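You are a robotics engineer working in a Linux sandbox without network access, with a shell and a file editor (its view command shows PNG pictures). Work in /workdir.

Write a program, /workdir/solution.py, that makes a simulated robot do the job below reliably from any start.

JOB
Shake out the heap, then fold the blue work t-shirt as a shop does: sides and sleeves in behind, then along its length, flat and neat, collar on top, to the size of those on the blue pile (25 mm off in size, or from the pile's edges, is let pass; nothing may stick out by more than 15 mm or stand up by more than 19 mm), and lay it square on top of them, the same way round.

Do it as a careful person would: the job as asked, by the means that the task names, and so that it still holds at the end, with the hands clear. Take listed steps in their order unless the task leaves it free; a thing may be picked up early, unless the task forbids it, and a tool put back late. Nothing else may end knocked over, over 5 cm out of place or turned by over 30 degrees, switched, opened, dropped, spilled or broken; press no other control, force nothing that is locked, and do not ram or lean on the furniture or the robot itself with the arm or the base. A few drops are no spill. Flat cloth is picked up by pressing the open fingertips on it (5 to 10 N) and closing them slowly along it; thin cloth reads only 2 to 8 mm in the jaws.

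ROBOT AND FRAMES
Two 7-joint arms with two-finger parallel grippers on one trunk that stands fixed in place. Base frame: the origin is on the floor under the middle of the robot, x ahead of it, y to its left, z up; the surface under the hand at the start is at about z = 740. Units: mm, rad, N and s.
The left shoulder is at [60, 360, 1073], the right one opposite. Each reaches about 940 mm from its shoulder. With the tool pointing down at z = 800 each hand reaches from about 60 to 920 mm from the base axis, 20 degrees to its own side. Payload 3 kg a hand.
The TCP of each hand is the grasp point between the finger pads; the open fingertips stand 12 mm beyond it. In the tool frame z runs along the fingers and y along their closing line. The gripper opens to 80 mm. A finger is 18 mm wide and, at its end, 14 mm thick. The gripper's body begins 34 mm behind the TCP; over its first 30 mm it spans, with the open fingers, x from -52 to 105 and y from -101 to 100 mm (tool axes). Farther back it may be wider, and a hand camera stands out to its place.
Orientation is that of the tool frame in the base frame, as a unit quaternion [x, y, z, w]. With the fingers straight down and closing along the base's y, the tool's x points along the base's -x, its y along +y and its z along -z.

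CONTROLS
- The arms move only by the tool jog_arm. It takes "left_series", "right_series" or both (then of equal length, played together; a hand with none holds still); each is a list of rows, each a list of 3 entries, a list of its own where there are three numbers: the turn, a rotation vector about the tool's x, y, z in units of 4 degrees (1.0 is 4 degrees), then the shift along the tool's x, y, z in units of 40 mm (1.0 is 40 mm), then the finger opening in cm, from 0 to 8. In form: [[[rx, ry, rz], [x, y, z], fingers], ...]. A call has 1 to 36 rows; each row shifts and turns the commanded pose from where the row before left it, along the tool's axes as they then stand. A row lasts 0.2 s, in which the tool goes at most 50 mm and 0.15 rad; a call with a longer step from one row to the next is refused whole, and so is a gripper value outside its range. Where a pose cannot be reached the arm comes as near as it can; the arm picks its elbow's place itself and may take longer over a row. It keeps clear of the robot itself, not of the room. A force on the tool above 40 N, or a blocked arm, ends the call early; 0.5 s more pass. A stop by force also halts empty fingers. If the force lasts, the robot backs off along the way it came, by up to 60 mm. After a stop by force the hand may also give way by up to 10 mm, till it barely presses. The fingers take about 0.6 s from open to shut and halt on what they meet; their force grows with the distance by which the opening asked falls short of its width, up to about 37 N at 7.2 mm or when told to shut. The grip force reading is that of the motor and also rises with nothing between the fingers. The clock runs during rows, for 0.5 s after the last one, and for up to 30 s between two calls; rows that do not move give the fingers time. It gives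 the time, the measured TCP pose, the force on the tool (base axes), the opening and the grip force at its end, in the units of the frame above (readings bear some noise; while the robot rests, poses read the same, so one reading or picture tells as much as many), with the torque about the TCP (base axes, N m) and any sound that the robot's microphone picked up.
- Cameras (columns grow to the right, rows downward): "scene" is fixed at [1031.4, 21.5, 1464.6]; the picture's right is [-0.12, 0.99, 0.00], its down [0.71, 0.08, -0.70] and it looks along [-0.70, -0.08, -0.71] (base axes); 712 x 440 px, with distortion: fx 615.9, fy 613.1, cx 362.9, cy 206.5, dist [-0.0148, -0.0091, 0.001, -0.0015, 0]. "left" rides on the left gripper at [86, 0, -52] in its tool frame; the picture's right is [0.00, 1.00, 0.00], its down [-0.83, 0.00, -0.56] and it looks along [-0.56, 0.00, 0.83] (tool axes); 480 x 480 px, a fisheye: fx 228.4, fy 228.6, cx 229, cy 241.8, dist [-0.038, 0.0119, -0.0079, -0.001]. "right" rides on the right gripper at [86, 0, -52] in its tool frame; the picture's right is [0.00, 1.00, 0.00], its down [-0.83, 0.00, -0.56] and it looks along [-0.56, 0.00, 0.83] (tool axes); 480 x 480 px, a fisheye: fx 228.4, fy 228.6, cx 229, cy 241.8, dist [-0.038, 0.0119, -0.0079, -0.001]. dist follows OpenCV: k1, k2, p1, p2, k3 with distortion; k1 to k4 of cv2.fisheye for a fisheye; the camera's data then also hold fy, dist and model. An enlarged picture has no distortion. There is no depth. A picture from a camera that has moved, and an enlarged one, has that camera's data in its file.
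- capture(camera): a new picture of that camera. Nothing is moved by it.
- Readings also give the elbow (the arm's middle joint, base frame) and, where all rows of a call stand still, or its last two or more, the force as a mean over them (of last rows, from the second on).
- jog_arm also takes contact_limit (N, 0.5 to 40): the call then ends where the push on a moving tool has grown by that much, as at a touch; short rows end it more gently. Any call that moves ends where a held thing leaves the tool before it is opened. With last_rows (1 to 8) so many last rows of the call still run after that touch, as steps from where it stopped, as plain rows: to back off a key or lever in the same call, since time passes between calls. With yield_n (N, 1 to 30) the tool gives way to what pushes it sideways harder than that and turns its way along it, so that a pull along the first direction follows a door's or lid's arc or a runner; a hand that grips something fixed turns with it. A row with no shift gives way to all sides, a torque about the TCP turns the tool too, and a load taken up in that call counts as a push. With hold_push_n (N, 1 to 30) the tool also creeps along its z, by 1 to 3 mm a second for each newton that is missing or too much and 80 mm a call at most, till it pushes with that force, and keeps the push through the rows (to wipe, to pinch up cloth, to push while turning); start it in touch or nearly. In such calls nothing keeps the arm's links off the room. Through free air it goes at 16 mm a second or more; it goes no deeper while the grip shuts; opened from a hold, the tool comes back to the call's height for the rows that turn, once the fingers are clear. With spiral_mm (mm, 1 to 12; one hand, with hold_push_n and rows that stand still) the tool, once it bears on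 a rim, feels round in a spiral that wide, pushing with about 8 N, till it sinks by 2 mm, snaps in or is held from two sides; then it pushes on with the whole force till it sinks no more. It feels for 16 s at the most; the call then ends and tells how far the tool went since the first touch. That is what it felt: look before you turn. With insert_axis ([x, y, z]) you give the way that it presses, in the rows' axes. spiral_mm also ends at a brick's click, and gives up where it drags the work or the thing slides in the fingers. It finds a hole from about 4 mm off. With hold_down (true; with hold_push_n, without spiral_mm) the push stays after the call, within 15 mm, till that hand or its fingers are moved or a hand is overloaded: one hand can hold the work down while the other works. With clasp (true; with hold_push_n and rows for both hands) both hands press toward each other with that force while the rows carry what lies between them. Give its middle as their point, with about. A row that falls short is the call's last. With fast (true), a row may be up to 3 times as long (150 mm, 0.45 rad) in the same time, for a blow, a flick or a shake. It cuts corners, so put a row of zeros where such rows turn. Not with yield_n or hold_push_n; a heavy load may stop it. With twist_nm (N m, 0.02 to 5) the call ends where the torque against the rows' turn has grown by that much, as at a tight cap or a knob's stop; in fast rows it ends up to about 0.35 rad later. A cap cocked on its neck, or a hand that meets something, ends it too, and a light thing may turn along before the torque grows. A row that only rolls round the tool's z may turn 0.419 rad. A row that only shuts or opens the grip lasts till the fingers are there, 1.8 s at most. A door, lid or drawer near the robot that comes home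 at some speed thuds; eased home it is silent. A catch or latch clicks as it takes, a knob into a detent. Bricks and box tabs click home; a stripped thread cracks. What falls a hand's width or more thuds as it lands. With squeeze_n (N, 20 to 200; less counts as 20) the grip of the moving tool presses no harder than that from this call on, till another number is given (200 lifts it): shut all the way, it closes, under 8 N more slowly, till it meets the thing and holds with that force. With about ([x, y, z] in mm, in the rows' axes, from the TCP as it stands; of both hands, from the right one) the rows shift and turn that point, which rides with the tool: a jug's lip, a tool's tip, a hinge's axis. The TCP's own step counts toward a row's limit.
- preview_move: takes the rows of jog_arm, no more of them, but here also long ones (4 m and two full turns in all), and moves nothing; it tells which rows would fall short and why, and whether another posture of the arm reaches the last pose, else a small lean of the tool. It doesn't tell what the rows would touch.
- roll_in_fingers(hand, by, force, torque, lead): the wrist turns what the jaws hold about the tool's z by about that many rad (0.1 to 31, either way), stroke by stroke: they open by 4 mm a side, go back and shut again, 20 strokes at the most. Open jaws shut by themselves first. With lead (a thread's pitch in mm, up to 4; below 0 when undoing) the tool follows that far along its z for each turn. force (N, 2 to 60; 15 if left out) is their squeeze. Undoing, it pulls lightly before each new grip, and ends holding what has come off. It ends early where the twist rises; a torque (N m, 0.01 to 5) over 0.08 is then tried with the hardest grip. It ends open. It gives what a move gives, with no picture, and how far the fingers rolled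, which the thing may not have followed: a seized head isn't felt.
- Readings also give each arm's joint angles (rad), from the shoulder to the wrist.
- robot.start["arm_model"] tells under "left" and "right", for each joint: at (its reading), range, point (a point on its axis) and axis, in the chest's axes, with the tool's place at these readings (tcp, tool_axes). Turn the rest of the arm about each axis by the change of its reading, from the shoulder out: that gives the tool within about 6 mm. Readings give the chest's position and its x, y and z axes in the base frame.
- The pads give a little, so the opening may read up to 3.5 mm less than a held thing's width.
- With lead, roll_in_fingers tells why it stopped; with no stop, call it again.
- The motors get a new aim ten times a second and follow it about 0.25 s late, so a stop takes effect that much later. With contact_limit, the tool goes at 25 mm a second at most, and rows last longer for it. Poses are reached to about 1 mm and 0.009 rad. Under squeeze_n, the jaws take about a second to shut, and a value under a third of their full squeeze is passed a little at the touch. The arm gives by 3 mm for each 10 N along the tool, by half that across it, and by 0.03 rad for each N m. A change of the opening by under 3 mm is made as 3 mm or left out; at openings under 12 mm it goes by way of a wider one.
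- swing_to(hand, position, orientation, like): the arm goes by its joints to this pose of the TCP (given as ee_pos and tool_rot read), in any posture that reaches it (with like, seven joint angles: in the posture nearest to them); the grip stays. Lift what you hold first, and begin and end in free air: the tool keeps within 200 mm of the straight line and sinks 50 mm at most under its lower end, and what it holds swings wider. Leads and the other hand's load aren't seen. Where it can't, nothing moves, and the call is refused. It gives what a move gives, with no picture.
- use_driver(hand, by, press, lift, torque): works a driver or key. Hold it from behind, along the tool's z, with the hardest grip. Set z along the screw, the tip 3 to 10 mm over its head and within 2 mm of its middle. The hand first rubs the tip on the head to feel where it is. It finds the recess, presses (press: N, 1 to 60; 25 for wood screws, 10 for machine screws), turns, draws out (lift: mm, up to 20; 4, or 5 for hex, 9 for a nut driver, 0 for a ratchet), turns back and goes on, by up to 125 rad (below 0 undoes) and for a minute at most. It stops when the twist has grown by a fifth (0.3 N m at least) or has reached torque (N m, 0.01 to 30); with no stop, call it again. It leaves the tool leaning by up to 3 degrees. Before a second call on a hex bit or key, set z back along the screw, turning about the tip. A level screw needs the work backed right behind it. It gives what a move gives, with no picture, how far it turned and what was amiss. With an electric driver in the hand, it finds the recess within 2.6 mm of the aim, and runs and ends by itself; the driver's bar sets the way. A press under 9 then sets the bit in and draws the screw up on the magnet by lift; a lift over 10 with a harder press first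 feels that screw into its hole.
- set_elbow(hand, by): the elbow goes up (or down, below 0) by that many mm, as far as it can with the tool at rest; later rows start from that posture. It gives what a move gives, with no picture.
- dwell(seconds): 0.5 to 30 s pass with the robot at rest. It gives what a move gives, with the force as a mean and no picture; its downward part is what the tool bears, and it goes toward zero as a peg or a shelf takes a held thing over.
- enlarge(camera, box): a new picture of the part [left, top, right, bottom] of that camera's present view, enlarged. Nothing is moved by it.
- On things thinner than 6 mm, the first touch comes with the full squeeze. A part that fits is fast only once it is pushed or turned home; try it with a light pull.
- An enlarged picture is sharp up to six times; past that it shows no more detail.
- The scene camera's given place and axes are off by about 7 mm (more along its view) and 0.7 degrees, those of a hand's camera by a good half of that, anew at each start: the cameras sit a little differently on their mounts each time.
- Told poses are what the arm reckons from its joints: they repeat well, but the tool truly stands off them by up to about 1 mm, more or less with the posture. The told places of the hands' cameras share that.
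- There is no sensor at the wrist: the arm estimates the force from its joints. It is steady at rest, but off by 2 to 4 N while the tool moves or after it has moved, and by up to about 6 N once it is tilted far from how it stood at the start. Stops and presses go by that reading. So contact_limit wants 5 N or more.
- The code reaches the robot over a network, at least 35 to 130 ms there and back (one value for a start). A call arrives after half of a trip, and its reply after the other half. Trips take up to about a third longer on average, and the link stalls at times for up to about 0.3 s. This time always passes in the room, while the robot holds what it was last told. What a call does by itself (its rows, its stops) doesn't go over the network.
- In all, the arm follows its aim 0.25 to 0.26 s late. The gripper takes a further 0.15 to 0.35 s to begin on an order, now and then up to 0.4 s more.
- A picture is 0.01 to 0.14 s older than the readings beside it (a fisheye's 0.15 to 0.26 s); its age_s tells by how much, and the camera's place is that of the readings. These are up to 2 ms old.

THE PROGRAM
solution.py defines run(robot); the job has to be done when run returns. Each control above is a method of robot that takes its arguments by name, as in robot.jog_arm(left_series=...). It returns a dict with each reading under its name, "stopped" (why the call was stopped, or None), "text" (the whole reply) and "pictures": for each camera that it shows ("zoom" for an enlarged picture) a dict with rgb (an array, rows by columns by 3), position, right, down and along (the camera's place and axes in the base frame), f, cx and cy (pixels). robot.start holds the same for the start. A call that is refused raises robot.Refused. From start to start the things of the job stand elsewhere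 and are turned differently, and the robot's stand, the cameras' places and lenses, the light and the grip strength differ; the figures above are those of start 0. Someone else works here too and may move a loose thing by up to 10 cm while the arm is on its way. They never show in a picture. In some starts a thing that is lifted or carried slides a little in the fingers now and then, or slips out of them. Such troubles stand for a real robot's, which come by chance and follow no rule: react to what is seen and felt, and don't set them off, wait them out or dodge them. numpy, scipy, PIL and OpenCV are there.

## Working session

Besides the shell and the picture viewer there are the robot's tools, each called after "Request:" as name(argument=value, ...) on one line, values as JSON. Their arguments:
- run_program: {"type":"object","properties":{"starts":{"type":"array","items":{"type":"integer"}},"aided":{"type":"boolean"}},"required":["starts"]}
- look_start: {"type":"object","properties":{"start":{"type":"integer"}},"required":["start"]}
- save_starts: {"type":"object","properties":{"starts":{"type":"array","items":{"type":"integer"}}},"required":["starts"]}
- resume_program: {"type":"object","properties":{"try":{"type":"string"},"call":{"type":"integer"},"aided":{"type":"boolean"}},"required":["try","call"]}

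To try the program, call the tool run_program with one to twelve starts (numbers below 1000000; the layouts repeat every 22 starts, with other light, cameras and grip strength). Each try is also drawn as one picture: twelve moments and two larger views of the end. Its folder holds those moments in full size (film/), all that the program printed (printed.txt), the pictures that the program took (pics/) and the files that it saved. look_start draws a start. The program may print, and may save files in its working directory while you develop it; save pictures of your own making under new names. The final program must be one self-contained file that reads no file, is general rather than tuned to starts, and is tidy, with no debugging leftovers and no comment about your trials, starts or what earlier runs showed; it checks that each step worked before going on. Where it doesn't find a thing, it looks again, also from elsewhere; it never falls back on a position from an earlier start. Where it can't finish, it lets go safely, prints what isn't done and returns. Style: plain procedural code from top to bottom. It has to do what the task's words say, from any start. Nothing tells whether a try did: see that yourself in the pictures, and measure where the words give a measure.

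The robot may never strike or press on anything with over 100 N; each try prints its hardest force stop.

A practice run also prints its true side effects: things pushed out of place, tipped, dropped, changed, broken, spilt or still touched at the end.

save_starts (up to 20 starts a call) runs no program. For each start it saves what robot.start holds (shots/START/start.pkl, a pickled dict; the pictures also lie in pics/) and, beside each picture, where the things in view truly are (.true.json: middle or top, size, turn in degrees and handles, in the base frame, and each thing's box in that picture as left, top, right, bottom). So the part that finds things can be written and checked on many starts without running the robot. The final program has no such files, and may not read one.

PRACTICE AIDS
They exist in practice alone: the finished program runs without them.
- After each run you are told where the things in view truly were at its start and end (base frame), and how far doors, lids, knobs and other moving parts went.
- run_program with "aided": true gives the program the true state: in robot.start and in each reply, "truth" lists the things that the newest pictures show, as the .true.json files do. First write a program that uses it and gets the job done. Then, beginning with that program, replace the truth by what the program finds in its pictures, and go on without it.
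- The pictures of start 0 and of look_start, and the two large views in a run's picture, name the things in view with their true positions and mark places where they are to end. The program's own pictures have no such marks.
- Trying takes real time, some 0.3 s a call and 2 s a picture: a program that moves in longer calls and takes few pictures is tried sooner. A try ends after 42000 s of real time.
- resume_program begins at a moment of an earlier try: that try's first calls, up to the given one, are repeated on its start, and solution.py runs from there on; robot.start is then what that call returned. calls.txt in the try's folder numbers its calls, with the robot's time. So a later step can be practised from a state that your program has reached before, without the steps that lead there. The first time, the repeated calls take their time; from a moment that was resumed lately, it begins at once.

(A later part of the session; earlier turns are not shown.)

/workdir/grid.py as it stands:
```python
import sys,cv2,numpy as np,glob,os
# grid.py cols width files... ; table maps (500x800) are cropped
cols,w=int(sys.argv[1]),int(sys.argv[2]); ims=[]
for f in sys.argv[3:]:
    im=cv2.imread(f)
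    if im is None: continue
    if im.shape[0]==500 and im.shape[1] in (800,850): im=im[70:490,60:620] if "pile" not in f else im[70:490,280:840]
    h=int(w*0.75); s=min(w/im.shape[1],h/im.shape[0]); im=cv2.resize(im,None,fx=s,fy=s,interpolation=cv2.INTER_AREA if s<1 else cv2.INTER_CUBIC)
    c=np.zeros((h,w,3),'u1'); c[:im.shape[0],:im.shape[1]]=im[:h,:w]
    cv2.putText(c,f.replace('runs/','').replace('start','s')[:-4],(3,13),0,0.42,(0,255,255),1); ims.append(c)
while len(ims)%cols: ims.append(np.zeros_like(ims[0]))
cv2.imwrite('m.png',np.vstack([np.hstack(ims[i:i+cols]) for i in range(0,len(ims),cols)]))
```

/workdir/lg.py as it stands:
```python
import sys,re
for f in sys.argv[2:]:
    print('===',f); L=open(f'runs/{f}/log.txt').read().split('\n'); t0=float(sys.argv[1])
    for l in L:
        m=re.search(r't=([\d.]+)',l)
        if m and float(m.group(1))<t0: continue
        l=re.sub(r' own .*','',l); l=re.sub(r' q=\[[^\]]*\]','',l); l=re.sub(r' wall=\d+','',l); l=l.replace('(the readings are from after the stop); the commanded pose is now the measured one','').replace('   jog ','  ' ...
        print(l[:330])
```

```bash
cd /workdir && ls runs/026_start5 runs/026_start4 && python3 lg.py 118 026_start4 026_start0 026_start19 026_start8 | cut -c1-300
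```

```text
runs/026_start4:
calls.txt
d01_pile.png
d02_pile.png
d03_heap.png
d04_close.png
d05_tail.png
d06_third.png
d07_open.png
d08_open.png
d09_facedown.png
d10_sent_scene.png
film.png
k01.pkl
k02.pkl
k03.pkl
k04.pkl
k05.pkl
k06.pkl
k07.pkl
k08.pkl
k09.pkl
log.txt
printed.txt
solution.py

runs/026_start5:
calls.txt
d01_pile.png
d02_pile.png
d03_heap.png
d04_close.png
d05_tail.png
d06_third.png
d07_open.png
d08_open.png
d09_facedown.png
d10_strip.png
d11_drawn.png
d12_drawn.png
d13_drawn.png
d14_aim.png
d15_aim.png
d16_packet.png
d17_pile.png
d18_pile.png
d19_pile.png
d20_over_scene.png
d21_pile.png
d22_pile.png
film.png
k01.pkl
k02.pkl
k03.pkl
k04.pkl
k05.pkl
k06.pkl
k07.pkl
k08.pkl
k09.pkl
k10.pkl
k11.pkl
k12.pkl
k13.pkl
k14.pkl
k15.pkl
k16.pkl
k17.pkl
k18.pkl
k19.pkl
log.txt
printed.txt
solution.py
views_packet.pkl
views_pile0.pkl
views_pile1.pkl
views_pile2.pkl
views_strip0.pkl
=== 026_start4
  t=125.3 rows=38 | l [440,10,825] err=[-1,1,-4] 0.4deg F=[0,0,-1] w=4.2 | r [441,-600,826] err=[0,0,-4] 0.6deg F=[1,1,0] w=4.2 
  t=127.0 rows=38 | l [370,10,765] err=[1,1,-1] 0.2deg F=[0,0,0] w=4.2 | r [370,-599,766] err=[1,1,0] 0.3deg F=[-1,0,-1] w=4.2 
[laid] t=127.0
  t=129.5 rows=4 | l [369,9,766] err=[0,0,0] 0.2deg F=[2,0,-2] w=30.2 | r [369,-601,766] err=[0,-1,0] 0.4deg F=[2,0,-3] w=30.0 
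  t=131.4 rows=3 | l [369,29,856] err=[0,0,0] 0.3deg F=[-1,0,0] w=30.2 | r [370,-625,856] err=[1,0,0] 0.4deg F=[-1,0,-2] w=30.0 
  t=134.0 rows=9 | l [692,-132,1102] err=[0,-1,0] 0.4deg F=[-1,0,-2] w=79.6 | r [693,-471,1101] err=[1,0,-1] 0.3deg F=[1,-1,0] w=80.0 
[print] t=134.0 area=0.0
[facedown] t=134.0 fit=[470.1,7.4,-89.6] miss=5.8 hemwidth=334.0 armpit=175.8 crease=[536.9,-308.5] up=-138.3
  t=137.0 rows=14 | l [736,-290,980] err=[-59,203,224] 75.5deg F=[1,1,-3] w=63.4 | r [748,-482,972] err=[-64,11,215] 23.0deg F=[1,0,-2] w=64.0  !! left hand out of reach,approached as far as the arm can: row 6 (row 6: the arm is stretched; short by 16.0 mm and 0.087 rad)
[!! setback the left hand did not get to where it was sent] t=137.0
  t=138.7 rows=4 | l [736,-290,981] err=[0,0,0] 0.0deg F=[-1,1,-3] w=59.4 | r [747,-482,972] err=[0,0,0] 0.0deg F=[0,0,-2] w=60.1 
  t=139.8 rows=3 | l [737,-290,1009] err=[1,0,-2] 0.4deg F=[0,1,-2] w=59.4 | r [748,-482,1001] err=[1,-1,-1] 0.3deg F=[0,0,-2] w=60.1 
  t=140.6 rows=1 | l [737,-290,1013] err=[0,1,1] 0.4deg F=[0,0,-3] w=59.4 | r [747,-482,1013] err=[-1,0,1] 0.3deg F=[0,0,-4] w=60.1 
  t=144.3 rows=11 | l [482,359,1081] err=[2,-1,-1] 0.3deg F=[-1,0,0] w=79.6 | r [480,-361,1080] err=[0,-1,-2] 0.4deg F=[0,0,-1] w=80.0 
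[end] t=144.3 true=[]

=== 026_start0
  t=119.0 rows=10 | l [696,127,757] err=[0,0,0] 0.2deg F=[1,0,0] w=49.9 | r [654,-480,757] err=[0,-1,0] 0.2deg F=[-2,0,2] w=49.9 
  t=127.3 rows=0 | l [697,127,755] err=[1,0,-2] 0.3deg F=[0,-1,9] w=5.1 | r [655,-480,755] err=[1,-1,-2] 0.2deg F=[-2,0,9] w=4.7 
[pinched] t=127.3
  t=135.6 rows=37 | l [444,129,794] err=[0,0,-4] 0.2deg F=[1,0,1] w=4.7 | r [444,-479,795] err=[-1,0,-3] 0.0deg F=[-1,0,0] w=4.7 
  t=136.4 rows=37 | l [409,129,763] err=[0,0,-3] 0.4deg F=[1,0,2] w=4.7 | r [408,-479,764] err=[-1,1,-2] 0.2deg F=[-1,0,0] w=4.7 
[laid] t=136.4
  t=138.1 rows=4 | l [409,129,762] err=[0,0,-4] 0.3deg F=[0,0,0] w=29.6 | r [409,-479,763] err=[0,1,-3] 0.2deg F=[-1,-1,0] w=29.6 
  t=140.2 rows=3 | l [409,149,852] err=[0,0,-4] 0.3deg F=[1,1,0] w=29.6 | r [409,-504,852] err=[0,1,-4] 0.2deg F=[-2,0,1] w=29.6 
  t=143.4 rows=9 | l [732,-9,1102] err=[0,2,0] 0.2deg F=[-1,0,-1] w=80.0 | r [732,-352,1102] err=[0,-1,0] 0.2deg F=[-1,0,0] w=79.6 
[print] t=143.4 area=0.0
[facedown] t=143.4 fit=[536.0,124.6,-90.5] miss=6.9 hemwidth=349.0 armpit=189.5 crease=[570.9,-196.9] up=-139.5
  t=146.4 rows=14 | l [796,-218,950] err=[-53,170,192] 60.5deg F=[0,0,-1] w=59.7 | r [795,-351,944] err=[-48,0,187] 18.9deg F=[-1,-1,0] w=60.5  !! left hand out of reach,approached as far as the arm can: row 7 (row 7: the arm is stretched; short by 11.0 mm and 0.052 rad)
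[!! setback the left hand did not get to where it was sent] t=146.4
  t=147.9 rows=4 | l [795,-218,949] err=[0,0,0] 0.1deg F=[-1,1,-1] w=59.7 | r [795,-351,944] err=[0,0,0] 0.2deg F=[-1,-1,0] w=60.5 
  t=149.2 rows=3 | l [795,-217,979] err=[0,0,0] 0.4deg F=[-1,1,0] w=59.7 | r [795,-351,974] err=[0,0,0] 0.3deg F=[-1,0,0] w=60.5 
  t=149.9 rows=1 | l [796,-218,1012] err=[0,0,0] 0.3deg F=[0,0,-2] w=59.7 | r [795,-351,1011] err=[0,0,-1] 0.4deg F=[-1,-1,0] w=60.5 
  t=153.5 rows=11 | l [480,359,1082] err=[0,-1,0] 0.2deg F=[0,1,0] w=77.6 | r [481,-360,1082] err=[1,0,0] 0.2deg F=[-2,-1,1] w=77.6 
[end] t=153.5 true=[]

=== 026_start19
  t=123.2 rows=0 | l [586,59,755] err=[1,0,-2] 0.3deg F=[-1,-1,8] w=4.3 | r [570,-551,755] err=[2,-2,-2] 0.7deg F=[1,2,8] w=4.3 
[pinched] t=123.2
  t=131.5 rows=36 | l [320,51,762] err=[0,2,-4] 0.5deg F=[2,1,3] w=4.2 | r [319,-559,764] err=[-1,0,-2] 0.5deg F=[2,0,1] w=4.0 
[laid] t=131.5
  t=133.5 rows=4 | l [319,50,761] err=[-1,1,-5] 0.3deg F=[1,0,2] w=30.2 | r [319,-560,764] err=[-1,-1,-2] 0.5deg F=[1,1,0] w=30.1 
  t=135.4 rows=3 | l [319,70,851] err=[-1,0,-5] 0.3deg F=[0,0,1] w=30.2 | r [321,-586,852] err=[1,-2,-4] 0.5deg F=[1,1,0] w=30.1 
  t=138.6 rows=9 | l [642,-90,1103] err=[-1,0,1] 0.3deg F=[0,-1,1] w=79.5 | r [642,-431,1103] err=[-1,0,1] 0.3deg F=[2,1,1] w=80.0 
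[print] t=138.6 area=0.0
[facedown] t=138.6 fit=[452.1,51.9,-90.7] miss=3.3 hemwidth=352.6 armpit=195.3 crease=[492.8,-261.5] up=-136.5
  t=141.3 rows=14 | l [715,-304,938] err=[-50,151,180] 54.6deg F=[-2,2,1] w=56.6 | r [738,-446,917] err=[-46,9,160] 14.8deg F=[1,0,1] w=57.0  !! left hand out of reach,approached as far as the arm can: row 8 (row 8: the arm is stretched; short by 39.0 mm and 0.192 rad)
[!! setback the left hand did not get to where it was sent] t=141.3
  t=142.7 rows=4 | l [715,-305,938] err=[0,0,0] 0.5deg F=[-2,2,0] w=59.5 | r [738,-446,917] err=[0,0,0] 0.1deg F=[1,0,1] w=60.0 
  t=143.8 rows=2 | l [715,-304,967] err=[0,0,0] 0.2deg F=[-2,2,0] w=59.5 | r [738,-446,947] err=[0,0,0] 0.4deg F=[1,0,0] w=60.0 
  t=145.3 rows=1 | l [716,-304,1011] err=[0,0,-1] 0.3deg F=[-1,1,1] w=59.5 | r [739,-446,1010] err=[1,0,-2] 0.4deg F=[1,1,0] w=60.0 
  t=148.9 rows=11 | l [481,358,1085] err=[1,-2,3] 0.3deg F=[0,1,1] w=79.5 | r [480,-360,1082] err=[0,0,0] 0.2deg F=[0,0,0] w=80.0 
[end] t=148.9 true=[]

=== 026_start8
  t=118.9 rows=4 | l [403,229,763] err=[-2,0,-3] 0.4deg F=[1,0,0] w=30.4 | r [404,-378,764] err=[-1,0,-2] 0.4deg F=[2,-1,0] w=29.7 
  t=120.8 rows=3 | l [404,249,852] err=[-2,0,-4] 0.2deg F=[1,0,-1] w=30.4 | r [404,-404,854] err=[-1,0,-2] 0.4deg F=[0,0,-2] w=29.7 
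  t=124.8 rows=0 | l [728,88,1102] err=[0,0,0] 0.0deg F=[0,1,0] w=30.4 
  t=127.2 rows=8 | l [728,89,1102] err=[0,0,0] 0.1deg F=[1,0,0] w=79.9 | r [729,-251,1101] err=[1,0,-1] 0.1deg F=[1,-1,-1] w=79.9 
[open] t=127.2 fit=[531.7,245.0,-90.6] miss=5.5 corner=[-239.6,3.0]
[line] t=127.2 span=603.7
  t=130.2 rows=10 | l [687,228,757] err=[-2,1,0] 0.3deg F=[0,0,1] w=50.0 | r [655,-376,757] err=[0,0,0] 0.3deg F=[0,0,-1] w=50.0 
  t=138.8 rows=0 | l [688,228,754] err=[-1,1,-3] 0.2deg F=[-2,-1,9] w=5.6 | r [656,-376,755] err=[0,0,-2] 0.2deg F=[1,1,7] w=5.6 
[pinched] t=138.8
  t=147.6 rows=37 | l [439,229,794] err=[-2,0,-4] 0.4deg F=[1,0,0] w=4.9 | r [440,-379,794] err=[-1,0,-4] 0.3deg F=[1,1,-1] w=5.2 
  t=148.5 rows=37 | l [404,229,763] err=[-1,0,-3] 0.4deg F=[1,0,1] w=5.0 | r [404,-379,763] err=[-1,0,-3] 0.3deg F=[0,1,1] w=5.6 
[laid] t=148.5
  t=150.3 rows=4 | l [404,229,763] err=[-1,0,-3] 0.4deg F=[1,0,-1] w=30.1 | r [404,-378,762] err=[-1,1,-4] 0.3deg F=[0,0,0] w=29.5 
  t=151.5 rows=3 | l [404,250,852] err=[-1,1,-4] 0.4deg F=[1,0,-1] w=30.1 | r [404,-404,851] err=[-1,0,-5] 0.3deg F=[0,-1,-1] w=29.5 
  t=154.1 rows=9 | l [727,89,1102] err=[-1,0,0] 0.3deg F=[0,1,0] w=79.9 | r [727,-250,1103] err=[-1,1,1] 0.1deg F=[-1,0,0] w=79.6 
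[print] t=154.1 area=0.0
[facedown] t=154.1 fit=[517.7,232.9,-88.7] miss=6.5 hemwidth=339.6 armpit=182.6 crease=[579.2,-80.4] up=-138.3
  t=156.9 rows=14 | l [825,-143,914] err=[-21,123,158] 39.1deg F=[2,2,1] w=52.9 | r [806,-260,893] err=[-33,-27,136] 7.3deg F=[-1,-3,-1] w=52.6 !! stopped in row 9 (left hand): the force on the tool passed its limit at 64 N (the readings are from after the stop) (hand on the other arm); the commande
[!! setback stopped in row 9 (left hand): the force on the tool passed its limit at 64 N (the readings are from after the stop) (hand on the other arm); the commanded pose is now the measured one] t=156.9
  t=158.8 rows=4 | l [826,-144,913] err=[1,-1,-2] 2.1deg F=[1,-2,-1] w=59.9 | r [807,-260,895] err=[1,0,3] 2.7deg F=[0,-1,-1] w=59.6 
  t=160.1 rows=3 | l [825,-143,944] err=[0,0,0] 0.2deg F=[1,-1,-1] w=59.9 | r [806,-261,922] err=[0,0,0] 0.2deg F=[0,0,-2] w=59.6 
  t=161.2 rows=2 | l [825,-142,1011] err=[0,1,-1] 0.4deg F=[2,-3,-1] w=59.9 | r [805,-260,1011] err=[-1,0,-1] 0.2deg F=[1,0,-1] w=59.6 
  t=164.7 rows=10 | l [481,360,1085] err=[1,0,3] 0.5deg F=[2,0,0] w=79.9 | r [480,-359,1082] err=[0,1,0] 0.2deg F=[0,2,-1] w=77.6 
[end] t=164.7 true=[([624,-615,777],-6.0),([640,-617,757],-9.0),([631,-612,744],-8.0)]
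```

```bash
cd /workdir && python3 grid.py 4 420 $(for s in 4 0 19 8 5 11; do ls runs/026_start$s/d0[6-9]*.png; done)
```

```text
(no output)
```

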